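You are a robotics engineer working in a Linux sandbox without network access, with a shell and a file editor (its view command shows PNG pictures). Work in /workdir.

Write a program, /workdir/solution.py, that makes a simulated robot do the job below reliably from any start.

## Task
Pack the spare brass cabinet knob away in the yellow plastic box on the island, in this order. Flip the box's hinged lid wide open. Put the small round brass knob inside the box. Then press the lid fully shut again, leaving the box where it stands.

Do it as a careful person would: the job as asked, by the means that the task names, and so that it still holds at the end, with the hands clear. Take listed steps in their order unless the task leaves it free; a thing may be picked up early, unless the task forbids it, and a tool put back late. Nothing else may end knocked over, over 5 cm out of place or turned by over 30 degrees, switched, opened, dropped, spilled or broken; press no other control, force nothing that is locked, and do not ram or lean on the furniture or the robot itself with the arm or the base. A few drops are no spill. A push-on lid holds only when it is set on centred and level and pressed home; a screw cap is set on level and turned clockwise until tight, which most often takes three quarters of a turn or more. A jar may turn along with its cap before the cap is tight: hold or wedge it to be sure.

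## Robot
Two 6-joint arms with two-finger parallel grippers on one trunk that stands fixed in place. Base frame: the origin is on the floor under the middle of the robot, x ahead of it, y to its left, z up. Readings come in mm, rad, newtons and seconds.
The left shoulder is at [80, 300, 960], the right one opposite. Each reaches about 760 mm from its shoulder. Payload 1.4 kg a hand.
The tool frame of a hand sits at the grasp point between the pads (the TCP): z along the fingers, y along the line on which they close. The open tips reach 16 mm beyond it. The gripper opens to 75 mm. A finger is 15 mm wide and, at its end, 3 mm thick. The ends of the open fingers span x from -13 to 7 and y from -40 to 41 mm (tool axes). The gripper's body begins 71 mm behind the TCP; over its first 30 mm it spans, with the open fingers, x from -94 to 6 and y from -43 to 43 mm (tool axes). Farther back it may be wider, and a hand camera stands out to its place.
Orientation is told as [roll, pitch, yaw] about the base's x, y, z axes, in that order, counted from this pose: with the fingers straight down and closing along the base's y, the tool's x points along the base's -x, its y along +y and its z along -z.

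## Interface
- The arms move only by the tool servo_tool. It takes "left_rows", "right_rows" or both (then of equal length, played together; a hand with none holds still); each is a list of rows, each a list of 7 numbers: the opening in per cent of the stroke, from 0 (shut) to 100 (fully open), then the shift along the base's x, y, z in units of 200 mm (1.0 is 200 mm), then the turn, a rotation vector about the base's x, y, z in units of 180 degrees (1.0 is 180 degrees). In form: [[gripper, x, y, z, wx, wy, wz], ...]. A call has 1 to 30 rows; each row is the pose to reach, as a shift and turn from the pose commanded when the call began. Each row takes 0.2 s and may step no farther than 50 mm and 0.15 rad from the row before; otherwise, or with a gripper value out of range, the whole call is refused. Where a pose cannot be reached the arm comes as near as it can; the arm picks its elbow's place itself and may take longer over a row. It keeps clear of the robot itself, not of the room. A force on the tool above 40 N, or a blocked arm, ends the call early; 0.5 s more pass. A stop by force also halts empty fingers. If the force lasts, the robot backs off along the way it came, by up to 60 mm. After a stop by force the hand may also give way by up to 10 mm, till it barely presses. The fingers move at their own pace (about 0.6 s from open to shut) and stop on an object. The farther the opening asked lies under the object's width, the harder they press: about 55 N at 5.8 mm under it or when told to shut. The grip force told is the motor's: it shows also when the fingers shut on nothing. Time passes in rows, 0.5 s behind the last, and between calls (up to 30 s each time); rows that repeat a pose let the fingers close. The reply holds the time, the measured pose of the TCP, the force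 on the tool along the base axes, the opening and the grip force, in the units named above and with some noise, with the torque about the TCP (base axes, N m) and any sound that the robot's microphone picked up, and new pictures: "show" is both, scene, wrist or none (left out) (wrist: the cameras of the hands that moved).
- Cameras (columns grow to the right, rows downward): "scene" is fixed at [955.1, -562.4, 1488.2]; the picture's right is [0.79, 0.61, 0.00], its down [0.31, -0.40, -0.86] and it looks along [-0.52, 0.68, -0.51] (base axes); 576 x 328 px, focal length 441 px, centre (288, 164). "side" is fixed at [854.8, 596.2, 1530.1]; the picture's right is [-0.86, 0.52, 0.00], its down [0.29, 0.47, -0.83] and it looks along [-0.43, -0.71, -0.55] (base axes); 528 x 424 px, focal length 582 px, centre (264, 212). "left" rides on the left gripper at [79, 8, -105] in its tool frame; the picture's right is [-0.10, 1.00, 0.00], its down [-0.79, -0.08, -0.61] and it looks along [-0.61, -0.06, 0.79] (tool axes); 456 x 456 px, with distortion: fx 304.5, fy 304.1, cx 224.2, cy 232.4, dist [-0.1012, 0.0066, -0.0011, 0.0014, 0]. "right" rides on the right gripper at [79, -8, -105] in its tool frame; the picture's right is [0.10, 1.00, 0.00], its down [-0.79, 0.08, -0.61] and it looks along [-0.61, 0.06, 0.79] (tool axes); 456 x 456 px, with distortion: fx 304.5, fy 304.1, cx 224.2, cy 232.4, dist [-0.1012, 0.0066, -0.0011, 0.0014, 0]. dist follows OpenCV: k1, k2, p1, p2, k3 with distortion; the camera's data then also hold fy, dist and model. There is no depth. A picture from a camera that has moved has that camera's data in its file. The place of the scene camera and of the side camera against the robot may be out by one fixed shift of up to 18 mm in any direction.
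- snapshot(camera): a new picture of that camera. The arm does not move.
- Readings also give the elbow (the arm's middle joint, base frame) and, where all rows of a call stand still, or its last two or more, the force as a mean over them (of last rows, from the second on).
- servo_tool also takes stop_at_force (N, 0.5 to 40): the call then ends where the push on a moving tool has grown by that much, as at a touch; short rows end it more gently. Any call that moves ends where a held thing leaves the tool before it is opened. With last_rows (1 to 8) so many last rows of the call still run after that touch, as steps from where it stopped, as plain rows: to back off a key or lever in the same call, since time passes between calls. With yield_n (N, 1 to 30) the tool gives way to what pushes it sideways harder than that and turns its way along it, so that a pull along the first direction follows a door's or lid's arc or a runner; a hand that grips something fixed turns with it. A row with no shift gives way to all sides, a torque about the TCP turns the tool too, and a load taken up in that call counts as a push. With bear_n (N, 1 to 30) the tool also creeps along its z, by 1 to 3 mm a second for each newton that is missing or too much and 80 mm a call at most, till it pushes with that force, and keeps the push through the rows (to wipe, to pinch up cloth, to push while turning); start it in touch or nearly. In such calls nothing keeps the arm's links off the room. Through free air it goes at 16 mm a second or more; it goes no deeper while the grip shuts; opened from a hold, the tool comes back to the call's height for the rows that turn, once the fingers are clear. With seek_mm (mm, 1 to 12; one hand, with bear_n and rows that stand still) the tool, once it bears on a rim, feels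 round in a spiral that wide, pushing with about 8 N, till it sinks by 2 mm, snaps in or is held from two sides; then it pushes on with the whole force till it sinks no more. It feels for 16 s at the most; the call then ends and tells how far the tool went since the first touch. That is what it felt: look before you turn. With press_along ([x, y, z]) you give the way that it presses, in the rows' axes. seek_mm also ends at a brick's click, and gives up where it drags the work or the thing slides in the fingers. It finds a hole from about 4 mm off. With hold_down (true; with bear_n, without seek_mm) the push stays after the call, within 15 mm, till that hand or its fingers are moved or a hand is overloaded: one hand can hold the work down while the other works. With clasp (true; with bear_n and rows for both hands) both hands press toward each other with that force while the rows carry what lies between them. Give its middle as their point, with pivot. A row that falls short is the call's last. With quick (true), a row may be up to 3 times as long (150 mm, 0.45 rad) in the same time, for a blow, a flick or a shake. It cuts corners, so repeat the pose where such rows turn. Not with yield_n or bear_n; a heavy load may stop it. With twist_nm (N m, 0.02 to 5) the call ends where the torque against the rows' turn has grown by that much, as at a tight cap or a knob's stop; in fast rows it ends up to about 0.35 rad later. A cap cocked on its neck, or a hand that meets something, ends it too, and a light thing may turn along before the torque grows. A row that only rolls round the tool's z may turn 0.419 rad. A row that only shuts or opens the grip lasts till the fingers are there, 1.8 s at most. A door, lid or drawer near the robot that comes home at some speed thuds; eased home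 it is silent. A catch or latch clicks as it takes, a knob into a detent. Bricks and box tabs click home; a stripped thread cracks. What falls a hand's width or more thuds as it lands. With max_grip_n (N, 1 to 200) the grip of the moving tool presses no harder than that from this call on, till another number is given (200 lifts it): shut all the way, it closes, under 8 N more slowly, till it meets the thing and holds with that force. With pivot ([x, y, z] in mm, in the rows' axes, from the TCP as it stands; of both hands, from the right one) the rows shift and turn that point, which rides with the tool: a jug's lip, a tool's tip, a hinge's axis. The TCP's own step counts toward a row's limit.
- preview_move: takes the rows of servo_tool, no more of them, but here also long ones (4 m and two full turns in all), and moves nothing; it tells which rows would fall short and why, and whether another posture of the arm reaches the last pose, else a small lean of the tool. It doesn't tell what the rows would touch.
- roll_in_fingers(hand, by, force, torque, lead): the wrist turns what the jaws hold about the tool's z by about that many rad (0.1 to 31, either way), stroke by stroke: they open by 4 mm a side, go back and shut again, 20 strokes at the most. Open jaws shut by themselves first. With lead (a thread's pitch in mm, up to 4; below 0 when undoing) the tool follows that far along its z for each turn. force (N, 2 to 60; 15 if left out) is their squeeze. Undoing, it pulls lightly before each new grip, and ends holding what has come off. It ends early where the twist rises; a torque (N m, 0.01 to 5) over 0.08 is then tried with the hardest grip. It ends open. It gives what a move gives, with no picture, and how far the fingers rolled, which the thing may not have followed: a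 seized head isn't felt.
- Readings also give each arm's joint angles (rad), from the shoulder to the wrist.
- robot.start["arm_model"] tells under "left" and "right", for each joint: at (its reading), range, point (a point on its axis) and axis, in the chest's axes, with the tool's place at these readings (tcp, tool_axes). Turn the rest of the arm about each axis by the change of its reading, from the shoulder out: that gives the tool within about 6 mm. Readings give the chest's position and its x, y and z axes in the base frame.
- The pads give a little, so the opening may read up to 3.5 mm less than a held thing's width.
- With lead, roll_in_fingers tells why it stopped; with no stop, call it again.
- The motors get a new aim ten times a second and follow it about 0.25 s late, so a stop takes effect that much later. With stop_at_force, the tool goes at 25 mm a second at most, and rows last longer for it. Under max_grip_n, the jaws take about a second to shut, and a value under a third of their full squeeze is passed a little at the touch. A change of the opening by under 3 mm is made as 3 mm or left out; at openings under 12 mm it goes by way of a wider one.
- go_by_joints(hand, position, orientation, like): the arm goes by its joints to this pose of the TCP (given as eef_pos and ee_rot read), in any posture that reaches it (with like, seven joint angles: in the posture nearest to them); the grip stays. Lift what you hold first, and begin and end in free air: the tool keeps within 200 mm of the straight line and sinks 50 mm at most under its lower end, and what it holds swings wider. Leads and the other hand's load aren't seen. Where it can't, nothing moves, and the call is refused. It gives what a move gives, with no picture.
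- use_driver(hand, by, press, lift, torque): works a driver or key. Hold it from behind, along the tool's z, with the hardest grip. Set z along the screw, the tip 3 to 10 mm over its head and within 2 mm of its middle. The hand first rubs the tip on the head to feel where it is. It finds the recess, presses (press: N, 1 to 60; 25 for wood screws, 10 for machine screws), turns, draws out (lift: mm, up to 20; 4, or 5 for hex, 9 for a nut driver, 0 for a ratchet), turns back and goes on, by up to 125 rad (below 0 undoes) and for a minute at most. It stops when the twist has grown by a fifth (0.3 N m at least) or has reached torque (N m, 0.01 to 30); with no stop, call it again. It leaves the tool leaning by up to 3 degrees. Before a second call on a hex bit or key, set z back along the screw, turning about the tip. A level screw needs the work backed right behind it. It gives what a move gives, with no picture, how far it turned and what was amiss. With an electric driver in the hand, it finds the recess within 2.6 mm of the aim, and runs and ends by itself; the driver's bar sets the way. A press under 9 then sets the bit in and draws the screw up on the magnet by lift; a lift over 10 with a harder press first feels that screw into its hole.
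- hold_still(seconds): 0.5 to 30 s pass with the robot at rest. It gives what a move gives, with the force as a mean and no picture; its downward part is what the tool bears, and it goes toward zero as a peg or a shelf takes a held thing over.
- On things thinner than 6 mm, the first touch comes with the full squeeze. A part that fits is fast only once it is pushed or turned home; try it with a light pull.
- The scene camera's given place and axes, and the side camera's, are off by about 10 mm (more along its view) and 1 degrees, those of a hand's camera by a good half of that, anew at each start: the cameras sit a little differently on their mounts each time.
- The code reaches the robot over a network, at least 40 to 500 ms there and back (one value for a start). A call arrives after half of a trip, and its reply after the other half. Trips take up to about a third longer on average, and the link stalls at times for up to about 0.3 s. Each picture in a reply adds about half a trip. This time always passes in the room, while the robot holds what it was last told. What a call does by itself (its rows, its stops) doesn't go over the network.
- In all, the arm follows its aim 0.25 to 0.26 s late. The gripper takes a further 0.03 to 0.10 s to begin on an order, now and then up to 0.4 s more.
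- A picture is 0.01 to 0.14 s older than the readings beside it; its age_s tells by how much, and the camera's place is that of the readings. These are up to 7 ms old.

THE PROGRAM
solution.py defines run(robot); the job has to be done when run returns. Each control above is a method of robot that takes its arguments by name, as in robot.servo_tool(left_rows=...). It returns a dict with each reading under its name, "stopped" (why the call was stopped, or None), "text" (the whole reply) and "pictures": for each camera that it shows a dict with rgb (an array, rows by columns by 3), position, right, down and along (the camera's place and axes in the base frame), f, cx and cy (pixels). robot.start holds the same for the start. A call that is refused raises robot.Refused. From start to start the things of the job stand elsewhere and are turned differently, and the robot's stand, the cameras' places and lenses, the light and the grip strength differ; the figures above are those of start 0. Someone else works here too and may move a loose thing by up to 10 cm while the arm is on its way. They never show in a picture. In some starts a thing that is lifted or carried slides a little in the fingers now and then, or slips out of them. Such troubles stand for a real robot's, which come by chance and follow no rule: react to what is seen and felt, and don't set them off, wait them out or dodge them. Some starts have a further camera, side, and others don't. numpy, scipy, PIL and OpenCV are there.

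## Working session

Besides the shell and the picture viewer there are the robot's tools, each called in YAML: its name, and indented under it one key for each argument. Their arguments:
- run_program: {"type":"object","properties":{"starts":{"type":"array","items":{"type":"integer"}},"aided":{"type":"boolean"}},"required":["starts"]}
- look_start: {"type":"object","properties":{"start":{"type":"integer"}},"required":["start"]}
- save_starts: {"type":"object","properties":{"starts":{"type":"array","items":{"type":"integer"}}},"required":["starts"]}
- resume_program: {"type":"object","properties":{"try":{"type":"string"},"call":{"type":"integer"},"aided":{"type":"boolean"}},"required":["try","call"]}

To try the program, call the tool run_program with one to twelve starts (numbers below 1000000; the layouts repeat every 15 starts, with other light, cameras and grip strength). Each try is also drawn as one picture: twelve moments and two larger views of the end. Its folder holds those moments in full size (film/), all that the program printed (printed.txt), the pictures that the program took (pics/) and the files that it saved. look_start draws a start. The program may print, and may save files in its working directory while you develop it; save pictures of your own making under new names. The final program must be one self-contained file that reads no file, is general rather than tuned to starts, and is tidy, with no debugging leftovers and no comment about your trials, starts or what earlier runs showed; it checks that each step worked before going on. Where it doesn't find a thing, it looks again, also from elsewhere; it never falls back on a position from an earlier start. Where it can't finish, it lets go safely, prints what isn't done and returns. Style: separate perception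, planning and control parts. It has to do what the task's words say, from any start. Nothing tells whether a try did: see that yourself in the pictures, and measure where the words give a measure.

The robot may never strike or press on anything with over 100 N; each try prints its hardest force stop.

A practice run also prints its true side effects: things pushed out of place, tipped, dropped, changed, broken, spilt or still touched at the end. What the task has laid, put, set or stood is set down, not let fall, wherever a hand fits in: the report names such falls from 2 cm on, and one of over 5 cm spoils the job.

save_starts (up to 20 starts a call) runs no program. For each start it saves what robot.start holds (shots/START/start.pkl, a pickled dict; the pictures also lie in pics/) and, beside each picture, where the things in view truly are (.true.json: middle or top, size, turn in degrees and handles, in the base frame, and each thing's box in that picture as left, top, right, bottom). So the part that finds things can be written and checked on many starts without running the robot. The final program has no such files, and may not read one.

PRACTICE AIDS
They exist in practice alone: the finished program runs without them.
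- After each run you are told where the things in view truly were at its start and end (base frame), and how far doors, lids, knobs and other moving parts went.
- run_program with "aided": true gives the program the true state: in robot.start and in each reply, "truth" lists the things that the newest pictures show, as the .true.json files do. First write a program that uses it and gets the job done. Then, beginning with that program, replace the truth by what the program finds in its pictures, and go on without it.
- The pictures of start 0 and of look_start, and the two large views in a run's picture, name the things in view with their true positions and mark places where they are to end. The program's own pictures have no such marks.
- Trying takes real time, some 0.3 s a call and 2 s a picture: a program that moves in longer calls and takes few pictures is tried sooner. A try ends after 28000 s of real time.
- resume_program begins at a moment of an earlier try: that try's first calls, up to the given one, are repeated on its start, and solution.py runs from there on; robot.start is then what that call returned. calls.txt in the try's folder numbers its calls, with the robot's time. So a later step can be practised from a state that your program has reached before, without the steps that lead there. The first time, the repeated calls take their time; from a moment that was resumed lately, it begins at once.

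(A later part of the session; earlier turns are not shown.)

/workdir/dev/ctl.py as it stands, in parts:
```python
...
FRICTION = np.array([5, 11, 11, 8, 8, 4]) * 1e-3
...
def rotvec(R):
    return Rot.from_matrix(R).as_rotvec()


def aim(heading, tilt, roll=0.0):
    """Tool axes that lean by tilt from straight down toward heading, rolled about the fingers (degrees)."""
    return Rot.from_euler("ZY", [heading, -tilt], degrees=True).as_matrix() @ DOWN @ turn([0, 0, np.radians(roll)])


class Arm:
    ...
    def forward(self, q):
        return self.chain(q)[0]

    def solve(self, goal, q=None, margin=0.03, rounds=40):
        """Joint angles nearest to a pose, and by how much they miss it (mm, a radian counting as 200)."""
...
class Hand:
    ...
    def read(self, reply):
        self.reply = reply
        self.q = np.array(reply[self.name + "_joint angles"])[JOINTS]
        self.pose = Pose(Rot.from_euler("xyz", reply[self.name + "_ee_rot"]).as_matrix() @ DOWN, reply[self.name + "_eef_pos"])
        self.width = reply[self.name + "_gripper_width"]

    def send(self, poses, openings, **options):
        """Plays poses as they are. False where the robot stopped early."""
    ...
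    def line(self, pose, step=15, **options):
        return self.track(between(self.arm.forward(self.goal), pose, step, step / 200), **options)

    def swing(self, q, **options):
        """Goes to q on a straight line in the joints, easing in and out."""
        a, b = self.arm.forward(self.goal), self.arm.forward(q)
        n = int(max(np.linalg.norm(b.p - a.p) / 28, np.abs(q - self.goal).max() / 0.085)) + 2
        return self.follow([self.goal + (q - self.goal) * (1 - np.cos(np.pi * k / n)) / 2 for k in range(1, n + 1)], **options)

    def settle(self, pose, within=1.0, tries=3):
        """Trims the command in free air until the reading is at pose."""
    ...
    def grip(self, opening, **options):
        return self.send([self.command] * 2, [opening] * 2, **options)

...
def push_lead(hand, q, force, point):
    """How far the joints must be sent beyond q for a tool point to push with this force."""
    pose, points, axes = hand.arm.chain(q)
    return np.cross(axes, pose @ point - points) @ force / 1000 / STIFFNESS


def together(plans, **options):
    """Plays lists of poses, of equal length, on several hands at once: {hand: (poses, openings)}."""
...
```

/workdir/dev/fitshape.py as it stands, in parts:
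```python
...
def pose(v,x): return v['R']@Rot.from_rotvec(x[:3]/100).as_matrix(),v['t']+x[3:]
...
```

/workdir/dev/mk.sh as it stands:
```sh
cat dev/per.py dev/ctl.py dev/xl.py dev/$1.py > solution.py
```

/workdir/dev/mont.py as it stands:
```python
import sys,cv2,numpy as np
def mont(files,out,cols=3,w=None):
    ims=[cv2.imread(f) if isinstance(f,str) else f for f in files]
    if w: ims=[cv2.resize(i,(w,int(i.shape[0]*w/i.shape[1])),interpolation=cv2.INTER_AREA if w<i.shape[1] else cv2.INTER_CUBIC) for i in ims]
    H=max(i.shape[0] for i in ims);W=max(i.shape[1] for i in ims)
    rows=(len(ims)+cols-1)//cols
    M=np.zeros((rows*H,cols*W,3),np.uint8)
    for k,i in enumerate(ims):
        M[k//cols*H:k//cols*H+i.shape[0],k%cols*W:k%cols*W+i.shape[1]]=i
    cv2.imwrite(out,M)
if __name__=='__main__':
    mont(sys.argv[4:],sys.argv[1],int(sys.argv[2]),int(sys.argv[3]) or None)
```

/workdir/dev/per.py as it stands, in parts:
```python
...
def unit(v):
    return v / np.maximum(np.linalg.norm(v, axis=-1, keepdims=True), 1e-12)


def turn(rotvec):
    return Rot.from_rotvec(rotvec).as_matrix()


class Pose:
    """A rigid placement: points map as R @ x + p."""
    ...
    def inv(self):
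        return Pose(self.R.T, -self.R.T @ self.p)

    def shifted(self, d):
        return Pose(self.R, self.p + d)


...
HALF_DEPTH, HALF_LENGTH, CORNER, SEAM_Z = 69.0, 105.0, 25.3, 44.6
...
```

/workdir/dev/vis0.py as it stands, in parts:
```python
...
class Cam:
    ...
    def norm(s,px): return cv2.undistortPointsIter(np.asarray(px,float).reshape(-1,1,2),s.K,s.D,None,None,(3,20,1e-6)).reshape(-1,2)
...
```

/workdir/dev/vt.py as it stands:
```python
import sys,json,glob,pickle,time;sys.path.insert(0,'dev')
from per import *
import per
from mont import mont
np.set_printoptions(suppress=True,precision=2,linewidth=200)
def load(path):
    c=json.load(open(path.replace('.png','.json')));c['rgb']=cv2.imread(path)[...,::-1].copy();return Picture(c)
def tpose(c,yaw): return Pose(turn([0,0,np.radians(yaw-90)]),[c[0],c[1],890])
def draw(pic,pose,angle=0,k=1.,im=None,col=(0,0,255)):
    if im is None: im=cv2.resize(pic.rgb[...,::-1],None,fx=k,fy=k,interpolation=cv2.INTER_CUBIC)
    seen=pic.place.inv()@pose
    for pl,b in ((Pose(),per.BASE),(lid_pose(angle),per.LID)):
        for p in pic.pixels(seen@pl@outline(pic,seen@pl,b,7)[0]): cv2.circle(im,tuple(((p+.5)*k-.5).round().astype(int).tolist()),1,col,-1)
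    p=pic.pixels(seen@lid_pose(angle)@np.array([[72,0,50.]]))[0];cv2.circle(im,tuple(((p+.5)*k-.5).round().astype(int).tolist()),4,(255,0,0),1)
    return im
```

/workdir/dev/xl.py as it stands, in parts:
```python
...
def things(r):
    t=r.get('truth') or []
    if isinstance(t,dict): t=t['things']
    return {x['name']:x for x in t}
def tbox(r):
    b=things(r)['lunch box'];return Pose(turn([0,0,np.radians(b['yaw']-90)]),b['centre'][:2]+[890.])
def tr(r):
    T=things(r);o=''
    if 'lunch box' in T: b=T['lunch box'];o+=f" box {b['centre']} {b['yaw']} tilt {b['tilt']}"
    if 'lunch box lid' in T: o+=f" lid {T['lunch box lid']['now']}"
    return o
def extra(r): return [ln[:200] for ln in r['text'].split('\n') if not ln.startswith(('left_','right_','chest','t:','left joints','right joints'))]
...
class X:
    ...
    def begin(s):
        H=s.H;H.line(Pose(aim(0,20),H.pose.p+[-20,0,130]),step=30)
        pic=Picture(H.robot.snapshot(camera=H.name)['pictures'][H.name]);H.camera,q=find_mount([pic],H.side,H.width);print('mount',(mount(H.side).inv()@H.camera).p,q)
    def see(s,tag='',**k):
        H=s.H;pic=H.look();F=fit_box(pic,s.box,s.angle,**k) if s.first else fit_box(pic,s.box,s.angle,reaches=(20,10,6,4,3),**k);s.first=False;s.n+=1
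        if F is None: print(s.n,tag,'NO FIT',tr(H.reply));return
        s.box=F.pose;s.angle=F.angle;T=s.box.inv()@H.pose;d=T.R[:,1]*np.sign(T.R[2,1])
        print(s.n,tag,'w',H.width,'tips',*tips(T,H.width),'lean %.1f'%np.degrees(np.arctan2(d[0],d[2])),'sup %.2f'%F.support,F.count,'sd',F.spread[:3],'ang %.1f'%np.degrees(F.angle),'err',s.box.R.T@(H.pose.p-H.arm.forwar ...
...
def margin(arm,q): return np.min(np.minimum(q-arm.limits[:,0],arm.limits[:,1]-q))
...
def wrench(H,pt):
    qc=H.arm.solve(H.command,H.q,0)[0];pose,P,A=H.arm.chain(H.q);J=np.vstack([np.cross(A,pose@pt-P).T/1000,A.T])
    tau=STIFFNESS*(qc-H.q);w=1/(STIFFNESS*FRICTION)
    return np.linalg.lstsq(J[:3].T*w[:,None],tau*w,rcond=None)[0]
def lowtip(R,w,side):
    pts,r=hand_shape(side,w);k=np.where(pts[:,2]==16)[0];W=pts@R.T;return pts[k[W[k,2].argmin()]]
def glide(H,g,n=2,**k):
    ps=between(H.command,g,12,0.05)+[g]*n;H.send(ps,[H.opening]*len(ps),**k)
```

```bash
cd /workdir; cat > dev/e15.py <<'E'
def run(robot):
    x=X(robot,'left');H=x.H;x.begin()
    d=unit(np.array([1.,1,0]));w=52;zc=28
    R=aim(225,38);c=np.array([HALF_DEPTH,HALF_LENGTH,0])-np.array([1,1,0])*0.136*(43.5-zc)-d*w/2+[0,0,zc]
    T=Pose(R,c-R@[6.5,0,16])
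    H.swing(H.arm.solve(x.box@T.shifted(60*d+[0,0,70]))[0]);x.see('far')
    H.line(x.box@T.shifted(30*d+[0,0,20]));x.see('near')
    g=x.box@T;H.line(g,step=6);H.settle(g);keep=x.box
    print('at',(keep.inv()@H.pose)@[6.5,0,16],c,tr(H.reply))
    H.send([H.command]*3,[60]*3,show='wrist')
    for o in (56,53,50,47,44,40,35,30):
        H.send([H.command]*3,[o]*3,show='wrist');print(o,H.width,H.reply['left_finger_force'],(keep.inv()@H.pose)@[6.5,0,16],tr(H.reply),*extra(H.reply))
        if H.reply['left_finger_force']>35: break
    H.read(robot.hold_still(seconds=5));print(H.width,H.reply['left_finger_force'],tr(H.reply))
    H.line(g.shifted([0,0,25]),step=4,show='both');print(H.width,H.reply['left_finger_force'],H.reply['left_wrist_force'],tr(H.reply))
    H.line(g,step=4,show='both');H.grip(75)
E
sh dev/mk.sh e15
```

```text
(no output)
```

run_program:
  starts: [6]
  aided: true

```text
start 6: the program ran to its end; ended at 37 s after 20 calls; force stops 0; side effects: none; picture: runs/018_start6/film.png
truly, at the start (base frame, mm): lunch box lid middle [514.0, 68.0, 957.0], turned to -0.0 degrees (shut 0.0, open 105.0); brass cabinet knob middle [486.0, -128.0, 903.0], turned 54.0 degrees; lunch box middle [515.0, 65.0, 911.0], turned -163.0 degrees; shelf edge with loose banding middle [710.0, 300.0, 899.0], turned 90.0 degrees; undrilled drawer front middle [740.0, -370.0, 899.0], turned 88.0 degrees
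truly, at the end (base frame, mm): lunch box lid middle [534.0, 59.0, 957.0], turned to -0.0 degrees (shut 0.0, open 105.0); brass cabinet knob middle [486.0, -128.0, 903.0], turned 54.0 degrees; lunch box middle [535.0, 56.0, 912.0], turned -160.0 degrees; patched filler panel middle [740.0, -20.0, 899.0], turned 92.0 degrees; shelf edge with loose banding middle [710.0, 300.0, 899.0], turned 90.0 degrees; undrilled drawer front middle [740.0, -370.0, 899.0], turned 88.0 degrees
truly, parts that move: lunch box lid turns from 0 (shut) to 105 (open) degrees: -0 at the start, -0 to -0 on the way, -0 at the end
mount [ 4.6 -7.1  5.2] 6.8064945298115545
1 far w 75.0 tips [ 56.4 143.9 103. ] [114.7  87.7 104.9] lean 88.1 sup 0.95 212 sd [0.4 0.4 0.2] ang 0.0 err [-0.8 -2.2  0.7] g 0.1  box [515.0, 65.0, 911.0] -163.0 tilt 0 lid -0.0 
2 near w 75.0 tips [ 32.1 127.7  53.9] [89.2 70.4 53.9] lean 90.0 sup 0.98 208 sd [0.3 0.4 0.1] ang 0.0 err [ 0.7 -0.2 -3.1] g 0.0  box [515.0, 65.0, 911.0] -163.0 tilt 0 lid -0.0 
at [48.5 83.9 27.5] [48.5 84.5 28. ]  box [516.0, 64.0, 912.0] -163.0 tilt 0 lid -0.0
56 56.0 0.1 [47.7 83.4 28.4]  box [525.0, 60.0, 912.0] -161.0 tilt 0 lid -0.0
53 54.1 0.0 [46.9 83.5 28.7]  box [527.0, 60.0, 912.0] -161.0 tilt 0 lid -0.0
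50 50.2 0.2 [47.  83.6 28.5]  box [528.0, 59.0, 912.0] -160.0 tilt 0 lid -0.0
47 47.3 0.0 [46.5 83.1 28.7]  box [531.0, 58.0, 912.0] -160.0 tilt 0 lid -0.0
44 44.5 0.1 [46.7 83.3 28.2]  box [531.0, 58.0, 912.0] -160.0 tilt 0 lid -0.0
40 39.5 0.0 [46.9 83.1 28.2]  box [534.0, 57.0, 912.0] -160.0 tilt 0 lid -0.0
35 34.6 0.0 [47.  83.3 28.1]  box [535.0, 57.0, 912.0] -160.0 tilt 0 lid -0.0
30 29.6 0.0 [47.4 82.9 28.1]  box [535.0, 56.0, 912.0] -160.0 tilt 0 lid -0.0
29.6 0.1  box [535.0, 56.0, 912.0] -160.0 tilt 0 lid -0.0
29.6 0.0 [1.0, 0.8, -2.6]  box [535.0, 56.0, 912.0] -160.0 tilt 0 lid -0.0
```

```bash
cd /workdir; ls runs/018_start6/pics/*.png; python3 dev/mont.py dev/m.png 3 456 $(ls runs/018_start6/pics/*left.png | sed -n '3,8p')
```

```text
runs/018_start6/pics/000_left.png
runs/018_start6/pics/000_right.png
runs/018_start6/pics/000_scene.png
runs/018_start6/pics/000_side.png
runs/018_start6/pics/002_left.png
runs/018_start6/pics/005_left.png
runs/018_start6/pics/007_left.png
runs/018_start6/pics/009_left.png
runs/018_start6/pics/011_left.png
runs/018_start6/pics/012_left.png
runs/018_start6/pics/013_left.png
runs/018_start6/pics/015_left.png
runs/018_start6/pics/016_left.png
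runs/018_start6/pics/017_left.png
runs/018_start6/pics/018_left.png
runs/018_start6/pics/020_left.png
runs/018_start6/pics/023_left.png
runs/018_start6/pics/023_scene.png
runs/018_start6/pics/024_left.png
runs/018_start6/pics/024_scene.png
```

View /workdir/dev/m.png

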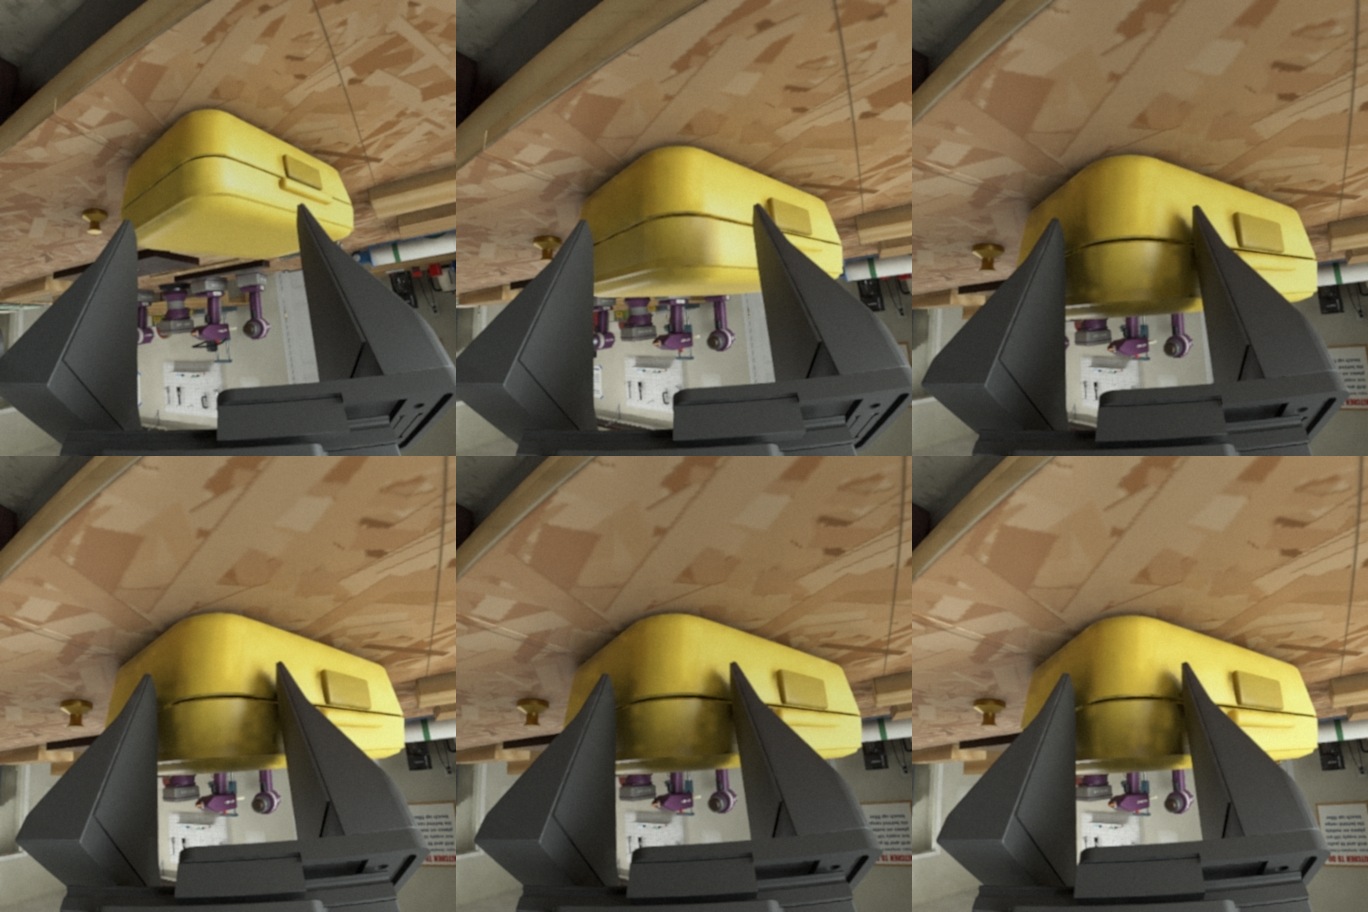

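```bash
cd /workdir; cat > dev/e16.py <<'E'
def press(H,q,F,pt,n=2,**k):
    q0=H.arm.solve(H.command,H.q,0)[0];q1=q+push_lead(H,q,np.array(F,float),pt);m=int(np.abs(q1-q0).max()/0.04)+1
    ps=[H.arm.forward(q0+(q1-q0)*min(1,(i+1)/m)) for i in range(m+n)]
    if not H.send(ps,[H.opening]*len(ps),**k): print('STOP',H.name,H.reply['stopped'],q1-q)
def run(robot):
    x=X(robot,'left');H=x.H;x.begin();y=X(robot,'right');B=y.H;y.begin();B.grip(0);H.grip(0)
    c=tbox(robot.start).p
    H.swing(H.arm.solve(Pose(aim(-50,45),c+[-60,130,130]))[0]);x.see('far')
    B.swing(B.arm.solve(Pose(aim(50,45),c+[-100,-130,130]))[0]);y.see('far')
    R=y.box.R.T@aim(55,42);pb=lowtip(R,0,-1);T=y.box@Pose(R,np.array([-38,0,75])-R@pb)
    B.line(T.shifted([0,0,40]));B.line(T.shifted([0,0,-2]),step=6);qb=B.goal;press(B,qb,[0,0,-20],pb);print('pin',wrench(B,pb),B.reply['right_wrist_force'],y.box.inv()@B.pose@pb,tr(B.reply))
    def test(R,P,tag,w=0,pt=None):
        R=x.box.R.T@R;pt=lowtip(R,w,1) if pt is None else np.array(pt);T=x.box@Pose(R,np.array([48 if w else 42,0,75])-R@pt);dirn=-x.box.R[:,0]
        H.swing(H.arm.solve(T.shifted(-60*dirn+[0,0,50]))[0],opening=w);H.line(T.shifted([0,0,20]));H.line(T.shifted([0,0,-3]),step=6);q=H.goal
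        o=[]
        for f in P*np.array([0,.2,.35,.5,.65,.8,.95,1.1,1.3,1.5]):
            press(H,q,dirn*f+[0,0,-P],pt,show='wrist' if f==0 else 'none')
            F=x.box.R.T@wrench(H,pt);G=x.box.R.T@H.reply['left_wrist_force'];p=x.box.inv()@H.pose@pt
            if f==0: p0=p;b0=tbox(H.reply).p
            o.append(f'{p0[0]-p[0]:.0f}/{(tbox(H.reply).p-b0)@dirn:.0f}:{F[0]/F[2]:.2f}({G[0]/G[2]:.2f})')
            if p0[0]-p[0]>14: break
        print(tag,p0,p,F,G,*o,*extra(H.reply))
        glide(H,H.pose,0,show='wrist');H.goal=H.q;H.line(H.pose.shifted([0,0,30]));H.line(H.pose.shifted(-60*dirn+[0,0,20]))
    test(aim(-65,45,0),8,'x edge')
    test(aim(-65,45,20),8,'x edge outer corner')
    test(aim(-65,50,80),8,'outer')
    press(B,qb,[0,0,0],pb);B.line(B.pose.shifted([0,0,35]))
E
sh dev/mk.sh e16
```

```text
(no output)
```

run_program:
  starts: [6]
  aided: true

```text
start 6: the program ran to its end; ended at 76 s after 53 calls; force stops 0; side effects: none; picture: runs/019_start6/film.png
truly, at the start (base frame, mm): lunch box lid middle [514.0, 68.0, 957.0], turned to -0.0 degrees (shut 0.0, open 105.0); brass cabinet knob middle [486.0, -128.0, 903.0], turned 54.0 degrees; lunch box middle [515.0, 65.0, 911.0], turned -163.0 degrees; shelf edge with loose banding middle [710.0, 300.0, 899.0], turned 90.0 degrees; undrilled drawer front middle [740.0, -370.0, 899.0], turned 88.0 degrees
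truly, at the end (base frame, mm): lunch box lid middle [515.0, 62.0, 957.0], turned to -0.0 degrees (shut 0.0, open 105.0); brass cabinet knob middle [486.0, -128.0, 903.0], turned 54.0 degrees; lunch box middle [516.0, 59.0, 912.0], turned -162.0 degrees; patched filler panel middle [740.0, -20.0, 899.0], turned 92.0 degrees; shelf edge with loose banding middle [710.0, 300.0, 899.0], turned 90.0 degrees; cabinet bar pull middle [880.0, 0.0, 896.0], turned 90.0 degrees; cabinet bar pull middle [925.0, 0.0, 896.0], turned 93.0 degrees
truly, parts that move: lunch box lid turns from 0 (shut) to 105 (open) degrees: -0 at the start, -0 to -0 on the way, -0 at the end
mount [ 4.6 -7.1  5.2] 6.8064945298115545
mount [-1.3 -6.8 -1. ] 6.5776914472428185
1 far w 0.0 tips [128.    8.6 120.2] [125.6  14.1 120.3] lean -89.8 sup 1.00 231 sd [0.3 0.1 0.1] ang 0.0 err [-1.6 -1.1  0.3] g 40.1  box [515.0, 65.0, 911.0] -163.0 tilt 0 lid -0.0 
1 far w 0.0 tips [-91.9 128.5 109.8] [-96.9 125.2 110. ] lean -88.2 sup 0.81 166 sd [0.3 0.5 0.3] ang 0.0 err [ 1.4 -0.5  0.4] g 40.3  box [515.0, 65.0, 911.0] -163.0 tilt 0 lid -0.0 
STOP right stopped in row 9 (right hand): the arm was blocked (hand on something outside); the commanded pose is now the measured one [ 0.   0.1  0.1  0.2  0.1 -0. ]
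pin [ 0.2  0.2 -0.1] [1.3, 0.0, 1.2] [-34.9  -5.3  72.6]  box [515.0, 65.0, 912.0] -163.0 tilt 0 lid -0.0
x edge [46.1  1.2 70.1] [31.4  8.4 70.6] [-4.2  0.1 -5.5] [5.1 1.9 4.9] 0/0:0.07(-0.15) 2/0:0.23(-0.07) 2/0:0.37(0.07) 3/0:0.52(0.87) 4/0:0.62(0.37) 8/1:0.71(0.72) 15/3:0.77(1.03) stops so far: 1
x edge outer corner [46.2  0.8 69.9] [31.4  7.9 70.9] [-4.2  0.5 -6. ] [3.5 1.  4.6] 0/0:0.00(-0.26) 2/0:0.19(0.11) 2/0:0.32(0.10) 3/0:0.46(0.37) 5/0:0.57(0.28) 9/1:0.65(0.82) 15/2:0.69(0.77) stops so far: 1
outer [45.7  1.  69.3] [31.3 12.5 70.7] [-2.2  0.6 -5.4] [ 1.3 -1.   5.1] 0/0:-0.04(-0.17) 2/0:0.13(0.09) 3/0:0.26(0.25) 6/0:0.32(0.49) 10/1:0.39(0.50) 14/1:0.40(0.25) stops so far: 1
```

```bash
cd /workdir; cat > dev/e17.py <<'E'
def run(robot):
    x=X(robot,'left');H=x.H;x.begin();H.grip(0)
    for tilt,hold,dF in ((45,0,2),(45,2,2),(45,0,6),(20,0,3)):
        R=aim(0,tilt);pt=lowtip(R,0,1);T=Pose(R,np.array([540,320,890])-R@pt)
        H.swing(H.arm.solve(T.shifted([0,0,40]))[0]);H.line(T.shifted([0,0,-3]),step=6);q=H.goal;F=0
        while F<37:
            ps=[H.arm.forward(q+push_lead(H,q,np.array([0,0,-f]),pt)) for f in np.linspace(F,F+6,6//dF+1)[1:]];F+=6;ps+=ps[-1:]*hold
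            ok=H.send(ps,[0]*len(ps));print(tilt,hold,dF,F,'lead',round(np.linalg.norm(ps[-1].p-H.pose.p)),'%.2f'%np.linalg.norm(rotvec(ps[-1].R@H.pose.R.T)),wrench(H,pt),H.reply['left_wrist_force'],H.pose@pt,H.reply['stopped'])
            if not ok: break
        glide(H,T,0);H.goal=q;H.line(T.shifted([0,0,40]))
    R=aim(0,45);pt=lowtip(R,0,1);T=Pose(R,np.array([540,320,890])-R@pt)
    H.swing(H.arm.solve(T.shifted([0,0,40]))[0]);H.line(T.shifted([0,0,-3]),step=6)
    for k in range(3):
        r=robot.servo_tool(left_rows=[[0,0,0,0,0,0,0]]*15,bear_n=25,press_along=[0,0,-1],hold_down=True);H.read(r);print(r['t'],r['left_wrist_force'],H.pose@pt,r['stopped'],extra(r))
        r=robot.hold_still(seconds=1);H.read(r);print(r['t'],r['left_wrist_force'],H.pose@pt,r['stopped'],extra(r))
    print(r['text'])
    r=robot.servo_tool(left_rows=[[0,0,0,0.1*k,0,0,0] for k in range(1,8)]);H.read(r);print(r['left_wrist_force'],H.pose@pt,r['stopped'],extra(r))
E
sh dev/mk.sh e17
```

```text
(no output)
```

run_program:
  starts: [6]
  aided: true

```text
start 6: the program ran to its end; ended at 70 s after 44 calls; force stops 0; side effects: none; picture: runs/020_start6/film.png
truly, at the start (base frame, mm): lunch box lid middle [514.0, 68.0, 957.0], turned to -0.0 degrees (shut 0.0, open 105.0); brass cabinet knob middle [486.0, -128.0, 903.0], turned 54.0 degrees; lunch box middle [515.0, 65.0, 911.0], turned -163.0 degrees; shelf edge with loose banding middle [710.0, 300.0, 899.0], turned 90.0 degrees; undrilled drawer front middle [740.0, -370.0, 899.0], turned 88.0 degrees
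truly, at the end (base frame, mm): lunch box lid middle [514.0, 68.0, 957.0], turned to -0.0 degrees (shut 0.0, open 105.0); brass cabinet knob middle [486.0, -128.0, 903.0], turned 54.0 degrees; lunch box middle [515.0, 65.0, 911.0], turned -163.0 degrees; shelf edge with loose banding middle [710.0, 300.0, 899.0], turned 90.0 degrees; drawer bottom on its frame middle [900.0, 320.0, 901.0], turned 90.0 degrees; backsplash corner sample middle [750.0, 660.0, 940.0], turned 90.0 degrees; patched filler panel middle [740.0, -20.0, 899.0], turned 92.0 degrees; undrilled drawer front middle [740.0, -370.0, 899.0], turned 88.0 degrees
truly, parts that move: lunch box lid turns from 0 (shut) to 105 (open) degrees: -0 at the start, -0 to -0 on the way, -0 at the end
0. 0. 0.] [-2.6, -0.1, 3.8] [531.3 320.9 892.8] stopped in row 5 (left hand): the arm was blocked (hand on something outside); the commanded pose is now the measured one
45 0 6 6 lead 44 0.10 [  7.  -0. -12.] [-7.7, -0.1, 14.5] [528.5 320.7 890.1] None
45 0 6 12 lead 86 0.25 [  6.7  -0.  -17.8] [-5.7, 0.4, 21.5] [527.5 320.3 888.5] None
45 0 6 18 lead 119 0.37 [  4.7  -0.1 -21.6] [-7.3, -0.7, 27.3] [522.7 320.3 879.7] None
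45 0 6 24 lead 175 0.57 [ 0.2  0.  -0.1] [1.0, 1.6, 3.3] [532.9 321.  892.4] stopped in row 2 (left hand): the arm was blocked (hand on something outside); the commanded pose is now the measured one
20 0 3 6 lead 24 0.03 [ 2.6 -0.4 -8.3] [-4.5, -0.4, 10.4] [526.9 321.5 888.7] None
20 0 3 12 lead 47 0.11 [  2.2  -0.3 -14.1] [-3.5, -0.6, 16.7] [526.4 321.7 887.7] None
20 0 3 18 lead 70 0.18 [  1.6  -0.3 -19.5] [-2.6, -0.3, 23.5] [525.6 322.1 885.8] None
20 0 3 24 lead 87 0.24 [  0.9  -0.2 -23.8] [-0.1, 0.5, 28.9] [523.4 321.8 879.2] None
20 0 3 30 lead 123 0.36 [0.  0.  0.1] [2.5, -0.5, 5.0] [529.2 321.3 890.5] stopped in row 2 (left hand): the arm was blocked (hand on something outside); the commanded pose is now the measured one
56.6 [-12.9, -1.5, 21.2] [561.  321.3 890.3] None ['stops so far: 4']
58.2 [-13.6, -0.5, 23.6] [567.6 321.  889.9] None ['stops so far: 4']
61.7 [-14.4, -0.3, 25.7] [576.4 321.5 884.3] None ['stops so far: 4']
63.3 [-14.1, -1.1, 25.5] [576.4 321.5 884.3] None ['stops so far: 4']
66.9 [-14.8, -1.6, 25.8] [576.4 321.4 884.2] None ['stops so far: 4']
68.4 [-15.0, -0.7, 25.9] [576.4 321.4 884.2] None ['stops so far: 4']
t: 68.4
left_eef_pos: [566.9, 321.5, 898.6]
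left_ee_rot: [-0.004, -0.971, 0.0]
left_wrist_force: [-15.0, -0.7, 25.9]
left_mean force: [-14.78, -0.75, 26.25]
left_still pressing with: 25
left_wrist_torque: [0.0, 1.5, -0.03]
left_gripper_width: 0.0
left_finger_force: 39.7
left_joint angles: [-0.056, 0.389, 0.0, 1.979, -0.195, 1.52, -0.031]
left_elbow: [179.9, 307.1, 1204.1]
right_eef_pos: [306.7, -299.9, 884.6]
right_ee_rot: [-0.005, -0.005, 0.007]
right_wrist_force: [-0.1, 0.5, -0.2]
right_mean force: [0.06, 0.13, -0.09]
right_wrist_torque: [-0.02, 0.01, 0.02]
right_gripper_width: 75.0
right_finger_force: 0.0
right_joint angles: [0.005, 0.138, 0.0, 2.065, 0.934, 1.576, -0.003]
right_elbow: [116.1, -300.0, 1221.0]
chest position: [-0.6, -0.1, 959.9]
chest axes: [[1.0, 0.0, 0.0009], [0.0, 1.0, 0.0003], [-0.0009, -0.0003, 1.0]]
stops so far: 4
[0.1, 0.1, -1.8] [528.8 318.2 924.2] None ['stops so far: 4']
```

```bash
cd /workdir; cut -c1-220 runs/020_start6/printed.txt | head -20
```

```text
mount [ 4.6 -7.1  5.2] 6.8525060113703375
45 0 2 6 lead 51 0.16 [ 1.8  0.1 -8.2] [1.0, 0.7, 10.5] [540.6 320.9 891.7] None
45 0 2 12 lead 93 0.30 [  1.6  -0.  -13.6] [-1.1, 0.5, 14.9] [538.7 321.5 889.5] None
45 0 2 18 lead 148 0.49 [-0.   0.   0.1] [1.3, 0.2, 1.2] [548.5 320.3 898.4] stopped in row 3 (left hand): the arm was blocked (hand on something outside); the commanded pose is now the measured one
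45 2 2 6 lead 44 0.10 [  7.5   0.1 -12.7] [-8.5, -0.8, 13.0] [526.8 320.2 890.8] None
45 2 2 12 lead 85 0.24 [  7.1   0.1 -18.2] [-7.3, 0.1, 20.6] [525.8 319.9 888.5] None
45 2 2 18 lead 118 0.37 [  5.3  -0.1 -22.4] [-7.6, -0.5, 24.9] [520.8 320.2 879.8] None
45 2 2 24 lead 174 0.57 [0. 0. 0.] [-2.6, -0.1, 3.8] [531.3 320.9 892.8] stopped in row 5 (left hand): the arm was blocked (hand on something outside); the commanded pose is now the measured one
45 0 6 6 lead 44 0.10 [  7.  -0. -12.] [-7.7, -0.1, 14.5] [528.5 320.7 890.1] None
45 0 6 12 lead 86 0.25 [  6.7  -0.  -17.8] [-5.7, 0.4, 21.5] [527.5 320.3 888.5] None
45 0 6 18 lead 119 0.37 [  4.7  -0.1 -21.6] [-7.3, -0.7, 27.3] [522.7 320.3 879.7] None
45 0 6 24 lead 175 0.57 [ 0.2  0.  -0.1] [1.0, 1.6, 3.3] [532.9 321.  892.4] stopped in row 2 (left hand): the arm was blocked (hand on something outside); the commanded pose is now the measured one
20 0 3 6 lead 24 0.03 [ 2.6 -0.4 -8.3] [-4.5, -0.4, 10.4] [526.9 321.5 888.7] None
20 0 3 12 lead 47 0.11 [  2.2  -0.3 -14.1] [-3.5, -0.6, 16.7] [526.4 321.7 887.7] None
20 0 3 18 lead 70 0.18 [  1.6  -0.3 -19.5] [-2.6, -0.3, 23.5] [525.6 322.1 885.8] None
20 0 3 24 lead 87 0.24 [  0.9  -0.2 -23.8] [-0.1, 0.5, 28.9] [523.4 321.8 879.2] None
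20 0 3 30 lead 123 0.36 [0.  0.  0.1] [2.5, -0.5, 5.0] [529.2 321.3 890.5] stopped in row 2 (left hand): the arm was blocked (hand on something outside); the commanded pose is now the measured one
56.6 [-12.9, -1.5, 21.2] [561.  321.3 890.3] None ['stops so far: 4']
58.2 [-13.6, -0.5, 23.6] [567.6 321.  889.9] None ['stops so far: 4']
61.7 [-14.4, -0.3, 25.7] [576.4 321.5 884.3] None ['stops so far: 4']
```

```bash
cd /workdir; cat >> dev/xl.py <<'E'
def lidwall(z): return 69-0.115*(z-45.5)
class Load:
    """feed-forward loads on hands in contact: contacts {hand:(q,[points],R_box)}"""
    def __init__(s,c): s.c=c;s.F={h:np.zeros((len(v[1]),3)) for h,v in c.items()}
    def pose(s,h,F):
        q,pts,R=s.c[h];return h.arm.forward(q+sum(push_lead(h,q,R@f,p) for f,p in zip(F,pts)))
    def to(s,new,rate=1.0,opening={},**k):
        new={h:np.array(new.get(h,s.F[h]),float).reshape(-1,3) for h in s.c};n=int(max(np.abs(new[h]-s.F[h]).max() for h in s.c)/rate)+1
        pl={h:([s.pose(h,s.F[h]+(new[h]-s.F[h])*(i+1)/n) for i in range(n)],np.linspace(h.opening,opening.get(h,h.opening),n+1)[1:]) for h in s.c};s.F=new
        ok=together(pl,**k)
        if not ok: print('STOP',next(iter(s.c)).reply['stopped'])
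        return ok
def lead(h): return round(np.linalg.norm(h.command.p-h.pose.p))
E
cat > dev/e18.py <<'E'
def run(robot):
    x=X(robot,'left');H=x.H;x.begin();y=X(robot,'right');B=y.H;y.begin();B.grip(0)
    w=70;best=None
    for ro in (90,-90):
        R=aim(180,47,ro);s=-np.sign(R[2,1]);A=np.array([0,s*w/2,16]);T=Pose(R,np.array([lidwall(53),55,53])-R@A);q,e=H.arm.solve(x.box@T);print(ro,q,e,margin(H.arm,q))
        if e<1 and (best is None or margin(H.arm,q)>best[0]): best=(margin(H.arm,q),T,A)
    _,T,A=best
    Rb=aim(-25,55);pb=np.array([-6.5,0,16]);Tb=Pose(Rb,np.array([-lidwall(57),50,57])-Rb@pb)
    H.swing(H.arm.solve(x.box@T.shifted([60,0,70]))[0],opening=w);x.see('far')
    H.line(x.box@T.shifted([30,0,20]));x.see('near')
    B.swing(B.arm.solve(y.box@Tb.shifted([-60,0,70]))[0],opening=0);y.see('bfar')
    B.line(y.box@Tb.shifted([-30,0,20]));y.see('bnear')
    g=y.box@Tb.shifted([-8,0,0]);B.line(g,step=6);B.settle(g)
    g=x.box@T.shifted([8,0,0]);H.line(g,step=6);H.settle(g);keep=x.box;kb=y.box
    B.line(kb@Tb,step=2);H.line(keep@T,step=2)
    L=Load({H:(H.goal,[A],keep.R),B:(B.goal,[pb],kb.R)})
    def show(tag):
        p=keep.inv()@H.pose@A;print(tag,'A',p,'back',kb.inv()@B.pose@pb,'F',keep.R.T@wrench(H,A),'Fb',kb.R.T@wrench(B,pb),lead(H),lead(B),tr(H.reply));return p
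    show('touch');L.to({H:[-6,0,0],B:[6,0,-3]},show='wrist');p0=show('N')
    for fz in range(2,13):
        L.to({H:[-6,0,-fz]},show='wrist');p=show(fz)
        if p[2]<30 or abs(p[1]-p0[1])>15: break
    L.to({H:[0,0,0],B:[0,0,0]});H.goal=H.q;H.line(H.pose.shifted(keep.R@[30,0,30]));B.goal=B.q;B.line(B.pose.shifted(kb.R@[-30,0,30]))
E
sh dev/mk.sh e18
```

```text
(no output)
```

run_program:
  starts: [6]
  aided: true

```text
start 6: the program ran to its end; ended at 51 s after 38 calls; force stops 0; side effects: none; picture: runs/021_start6/film.png
truly, at the start (base frame, mm): lunch box lid middle [514.0, 68.0, 957.0], turned to -0.0 degrees (shut 0.0, open 105.0); brass cabinet knob middle [486.0, -128.0, 903.0], turned 54.0 degrees; lunch box middle [515.0, 65.0, 911.0], turned -163.0 degrees; shelf edge with loose banding middle [710.0, 300.0, 899.0], turned 90.0 degrees; undrilled drawer front middle [740.0, -370.0, 899.0], turned 88.0 degrees
truly, at the end (base frame, mm): lunch box lid middle [514.0, 69.0, 957.0], turned to -0.0 degrees (shut 0.0, open 105.0); brass cabinet knob middle [486.0, -128.0, 903.0], turned 54.0 degrees; lunch box middle [515.0, 66.0, 912.0], turned -163.0 degrees; patched filler panel middle [740.0, -20.0, 899.0], turned 92.0 degrees; shelf edge with loose banding middle [710.0, 300.0, 899.0], turned 90.0 degrees; undrilled drawer front middle [740.0, -370.0, 899.0], turned 88.0 degrees; cabinet bar pull middle [880.0, 0.0, 896.0], turned 90.0 degrees
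truly, parts that move: lunch box lid turns from 0 (shut) to 105 (open) degrees: -0 at the start, -0 to -0 on the way, -0 at the end
p 0.96 199 sd [0.4 0.2 0.3] ang 0.0 err [-2.  -1.5 -0. ] g 0.1  box [515.0, 65.0, 911.0] -163.0 tilt 0 lid -0.0 
2 near w 69.9 tips [98.4 61.1 67.4] [ 46.4  60.9 122.8] lean -43.2 sup 0.92 215 sd [0.3 0.2 0.2] ang 0.0 err [ 0.2  1.3 -4.1] g 0.1  box [515.0, 65.0, 911.0] -163.0 tilt 0 lid -0.0 
1 bfar w 0.0 tips [-135.5   51.7  113.4] [-138.    46.3  113.5] lean -88.7 sup 0.62 135 sd [0.5 0.2 0.4] ang 0.0 err [-0.1 -2.1  1.5] g 40.0  box [515.0, 65.0, 911.0] -163.0 tilt 0 lid -0.0 
2 bnear w 0.0 tips [-106.6   48.8   60.8] [-104.1   54.2   60.9] lean 88.0 sup 0.87 152 sd [0.5 0.3 0.5] ang 0.0 err [-0.7  0.1 -4.8] g 40.4  box [515.0, 65.0, 911.0] -163.0 tilt 0 lid -0.0 
touch A [67.8 53.9 52.4] back [-68.6  49.   56.6] F [-0.9 -0.1 -0.6] Fb [ 0.9 -0.3 -0.9] 3 3  box [515.0, 65.0, 912.0] -163.0 tilt 0 lid -0.0
N A [66.3 55.1 52.9] back [-67.4  52.9  53.8] F [-5.4 -0.1 -0.1] Fb [ 5.8 -0.2 -2.3] 21 28  box [515.0, 65.0, 912.0] -163.0 tilt 0 lid -0.0
2 A [66.7 55.5 52.1] back [-67.4  53.   53.6] F [-5.3 -0.  -1.9] Fb [ 5.8 -0.2 -2.3] 15 28  box [515.0, 65.0, 912.0] -163.0 tilt 0 lid -0.0
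3 A [66.9 55.3 51.3] back [-67.4  53.1  53.5] F [-5.4 -0.  -2.6] Fb [ 5.8 -0.2 -2.3] 12 28  box [515.0, 65.0, 912.0] -163.0 tilt 0 lid -0.0
4 A [67.4 55.5 49.4] back [-67.4  53.1  53.5] F [-5.   0.1 -2.5] Fb [ 5.8 -0.2 -2.3] 11 28  box [515.0, 65.0, 912.0] -163.0 tilt 0 lid -0.0
5 A [68.7 57.1 45.8] back [-67.1  53.3  53.5] F [-4.8 -0.  -2.8] Fb [ 5.8 -0.1 -2.2] 10 28  box [515.0, 65.0, 912.0] -163.0 tilt 0 lid -0.0
6 A [69.4 57.  43.6] back [-66.1  53.7  53. ] F [-4.3  0.1 -3. ] Fb [ 5.5 -0.  -1.9] 10 27  box [515.0, 66.0, 912.0] -163.0 tilt 0 lid 0.0
7 A [69.6 57.  43.1] back [-66.1  53.7  52.9] F [-4.3  0.1 -4. ] Fb [ 5.5 -0.  -2. ] 11 27  box [515.0, 66.0, 912.0] -163.0 tilt 0 lid 0.0
8 A [69.7 57.  42.9] back [-66.1  53.7  52.8] F [-4.2  0.1 -4.9] Fb [ 5.5 -0.  -2. ] 14 27  box [515.0, 66.0, 912.0] -163.0 tilt 0 lid -0.0
9 A [69.9 57.1 42.7] back [-66.1  53.8  52.7] F [-4.3  0.1 -6.1] Fb [ 5.5 -0.  -1.9] 17 27  box [515.0, 66.0, 912.0] -163.0 tilt 0 lid -0.0
10 A [70.  57.2 42.4] back [-66.1  53.8  52.7] F [-4.3  0.1 -7. ] Fb [ 5.5 -0.  -1.9] 21 27  box [515.0, 66.0, 912.0] -163.0 tilt 0 lid -0.0
11 A [70.2 57.2 42.1] back [-66.2  53.8  52.6] F [-4.3  0.1 -8. ] Fb [ 5.5 -0.  -1.9] 25 27  box [515.0, 66.0, 912.0] -163.0 tilt 0 lid -0.0
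12 A [70.1 56.8 41.8] back [-66.1  53.9  52.5] F [-4.3  0.1 -8.8] Fb [ 5.5 -0.  -1.9] 29 27  box [515.0, 66.0, 912.0] -163.0 tilt 0 lid -0.0
```

```bash
cd /workdir; head -3 runs/021_start6/printed.txt | cut -c1-200; ls runs/021_start6/pics/*left.png; cat > dev/t8.py <<'E'
from vt import *
fs=sorted(glob.glob('runs/021_start6/pics/*left.png'))
a=cv2.imread(fs[-1]);ims=[cv2.resize(a,(456,456))]
for f in fs[-13:-1][::1][:11]:
    ims.append(cv2.resize(cv2.imread(f)[170:270,50:150] if False else cv2.imread(f)[165:265,275:375],(456,456),interpolation=cv2.INTER_CUBIC))
mont(ims,'dev/m.png',4,380)
E
python3 dev/t8.py
```

```text
mount [ 4.6 -7.1  5.2] 6.8064945298115545
mount [-1.3 -6.8 -1. ] 6.604436999901418
90 [ 0.4  0.   2.1  0.3  1.  -2. ] 44.20456996424218 0.029999999999999805
runs/021_start6/pics/000_left.png
runs/021_start6/pics/002_left.png
runs/021_start6/pics/008_left.png
runs/021_start6/pics/010_left.png
runs/021_start6/pics/029_left.png
runs/021_start6/pics/030_left.png
runs/021_start6/pics/031_left.png
runs/021_start6/pics/032_left.png
runs/021_start6/pics/034_left.png
runs/021_start6/pics/035_left.png
runs/021_start6/pics/036_left.png
runs/021_start6/pics/037_left.png
runs/021_start6/pics/038_left.png
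runs/021_start6/pics/040_left.png
runs/021_start6/pics/041_left.png
runs/021_start6/pics/042_left.png
```

View /workdir/dev/m.png

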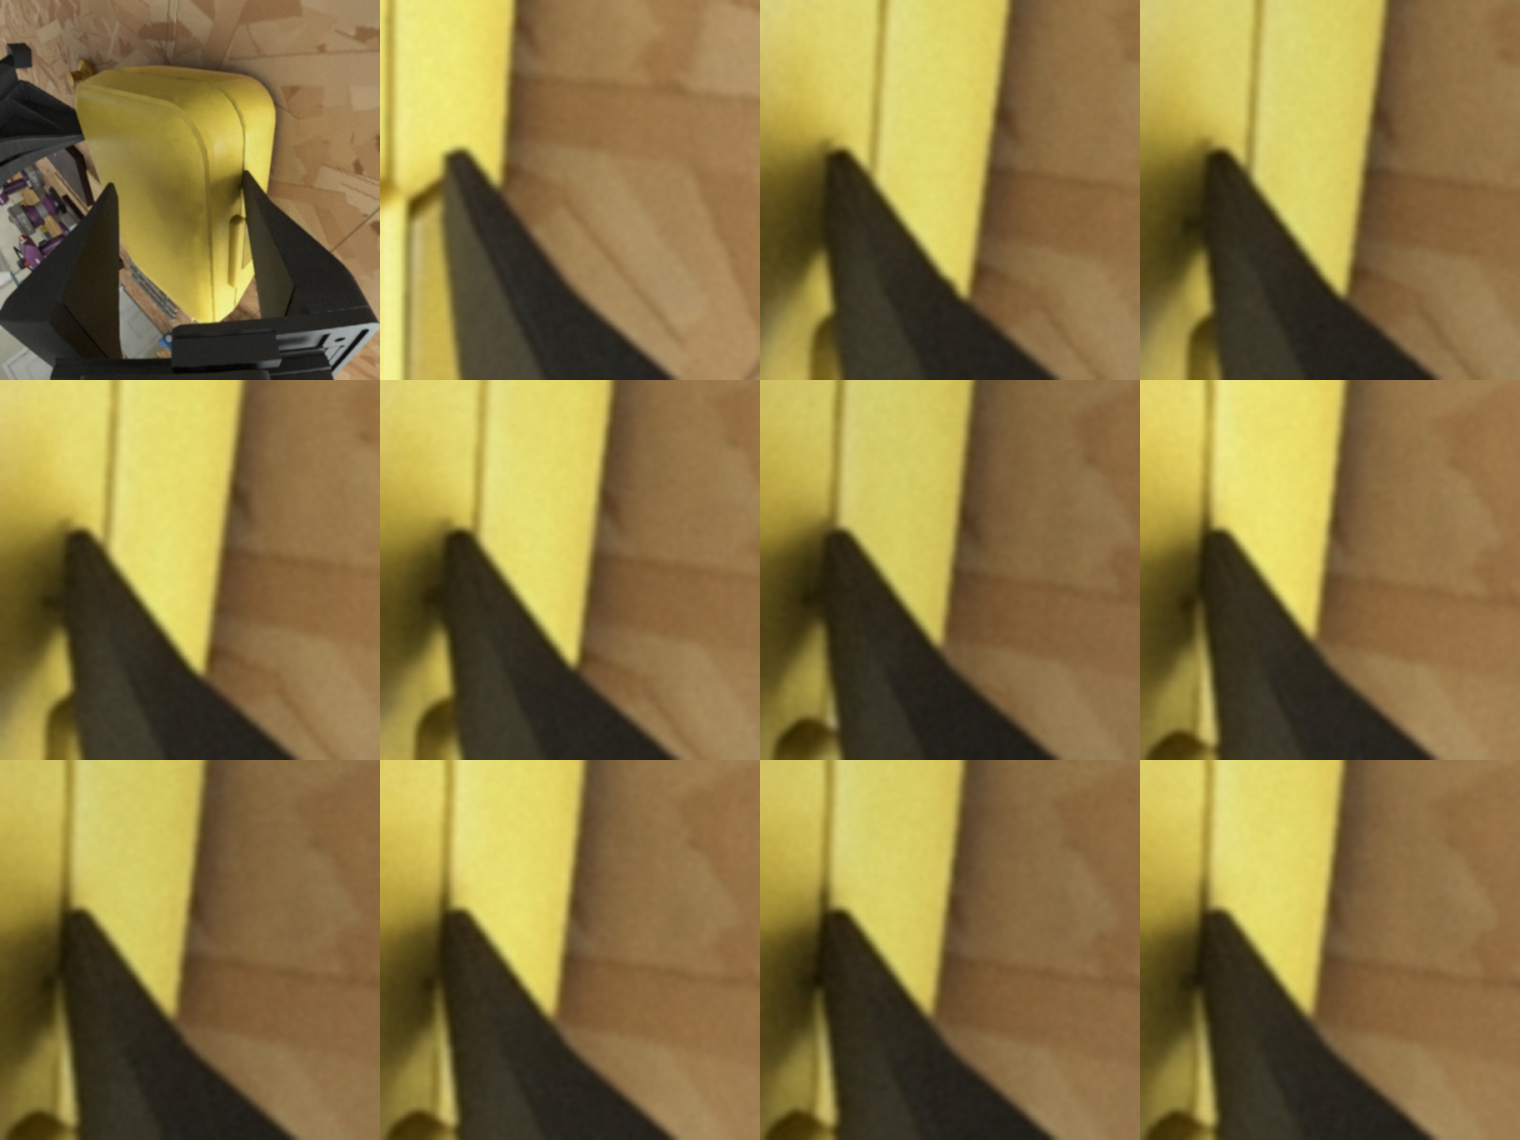

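```bash
cd /workdir; cat >> dev/xl.py <<'E'
class Push:
    """a hand in contact: nominal pose + force at a tool point (world)"""
    def __init__(s,H,pt): s.H,s.pt,s.q,s.F,s.fl=H,np.array(pt,float),H.goal.copy(),np.zeros(3),np.zeros(6)
    def plan(s,poses,forces):
        o=[]
        for T,F in zip(poses,forces):
            if T is not None:
                q=s.H.arm.solve(T,s.q)[0];s.fl=np.clip(s.fl+6*(q-s.q),-FRICTION,FRICTION);s.q=q
            s.F=F;o.append(s.H.arm.forward(s.q+s.fl+push_lead(s.H,s.q,F,s.pt)))
        s.H.goal=s.q;return o
def act(items,n=None,**k):
    """items: {Push:(poses or None, force or None)}"""
    if n is None: n=max(max(len(p) if p else 1,1 if F is None else int(np.abs(F-u.F).max()/1.0)+1) for u,(p,F) in items.items())
    pl={}
    for u,(p,F) in items.items():
        p=list(p or []);p+=[None]*(n-len(p));pl[u.H]=(u.plan(p,np.linspace(u.F,u.F if F is None else F,n+1)[1:]),u.H.opening)
    ok=together(pl,**k)
    if not ok: print('STOP',next(iter(pl)).reply['stopped'])
    return ok
def about(T,c,w): R=turn(w);return Pose(R@T.R,c+R@(T.p-c))
E
cat > dev/e19.py <<'E'
def run(robot):
    x=X(robot,'left');H=x.H;x.begin();y=X(robot,'right');B=y.H;y.begin();B.grip(0)
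    w=70;R=aim(180,47,-90);s=-np.sign(R[2,1]);A=np.array([0,s*w/2,16]);T=Pose(R,np.array([lidwall(50),55,50])-R@A)
    Rb=aim(-25,55);pb=np.array([-6.5,0,16]);Tb=Pose(Rb,np.array([-lidwall(57),50,57])-Rb@pb)
    H.swing(H.arm.solve(x.box@T.shifted([60,0,70]))[0],opening=w);x.see('far')
    H.line(x.box@T.shifted([30,0,20]));x.see('near')
    B.swing(B.arm.solve(y.box@Tb.shifted([-60,0,70]))[0],opening=0);y.see('bfar')
    B.line(y.box@Tb.shifted([-30,0,20]));y.see('bnear')
    g=y.box@Tb.shifted([-8,0,0]);B.line(g,step=6);B.settle(g)
    g=x.box@T.shifted([8,0,0]);H.line(g,step=6);H.settle(g);keep=x.box;kb=y.box
    B.line(kb@Tb,step=2);H.line(keep@T,step=2)
    a,b=Push(H,A),Push(B,pb)
    def show(tag):
        Tm=keep.inv()@H.pose;p=Tm@A;print(tag,'A',p,'edge',np.degrees(Tm.R[[0,2],0]),'back',kb.inv()@B.pose@pb,'F',keep.R.T@wrench(H,A),'Fb',kb.R.T@wrench(B,pb),lead(H),lead(B),tr(H.reply),*extra(H.reply));return p
    show('touch');act({a:(None,keep.R@[-5,0,0]),b:(None,kb.R@[5,0,-3])});show('N')
    act({a:([keep@T.shifted([1,0,-k]) for k in range(1,8)],keep.R@[-5,0,-4])},show='wrist');p=show('down')
    T=T.shifted(p-T@A+[0,0,0.7]);act({a:([keep@T],keep.R@[-5,0,0])},show='wrist');show('caught')
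    sg=max((1,-1),key=lambda g:margin(H.arm,H.arm.solve(keep@about(T,T@A,[g*0.5,0,0]),a.q)[0]));print(sg)
    for N in (5,9,13):
        act({a:(None,keep.R@[-N,0,0]),b:(None,kb.R@[N,0,-0.5*N])});show(f'N{N}');ph=0
        for k in range(5):
            act({a:([keep@about(T,T@A,[sg*(ph+d),0,0]) for d in (.03,.06,.09)],None)},show='wrist');ph+=.09;p=show(f'tw {np.degrees(ph):.0f}')
            if things(H.reply)['lunch box lid']['now']>4 or np.linalg.norm(p-T@A)>10: break
        if things(H.reply)['lunch box lid']['now']>1 or np.linalg.norm(p-T@A)>10: break
        act({a:([keep@about(T,T@A,[sg*f,0,0]) for f in np.linspace(ph,0,10)],None)},show='wrist');show('back')
    act({a:(None,np.zeros(3)),b:(None,np.zeros(3))},show='both');show('unload')
    B.line(B.pose.shifted(kb.R@[-30,0,30]));H.line(H.pose.shifted(keep.R@[30,0,15]),show='both',step=4);show('end')
E
sh dev/mk.sh e19
```

```text
(no output)
```

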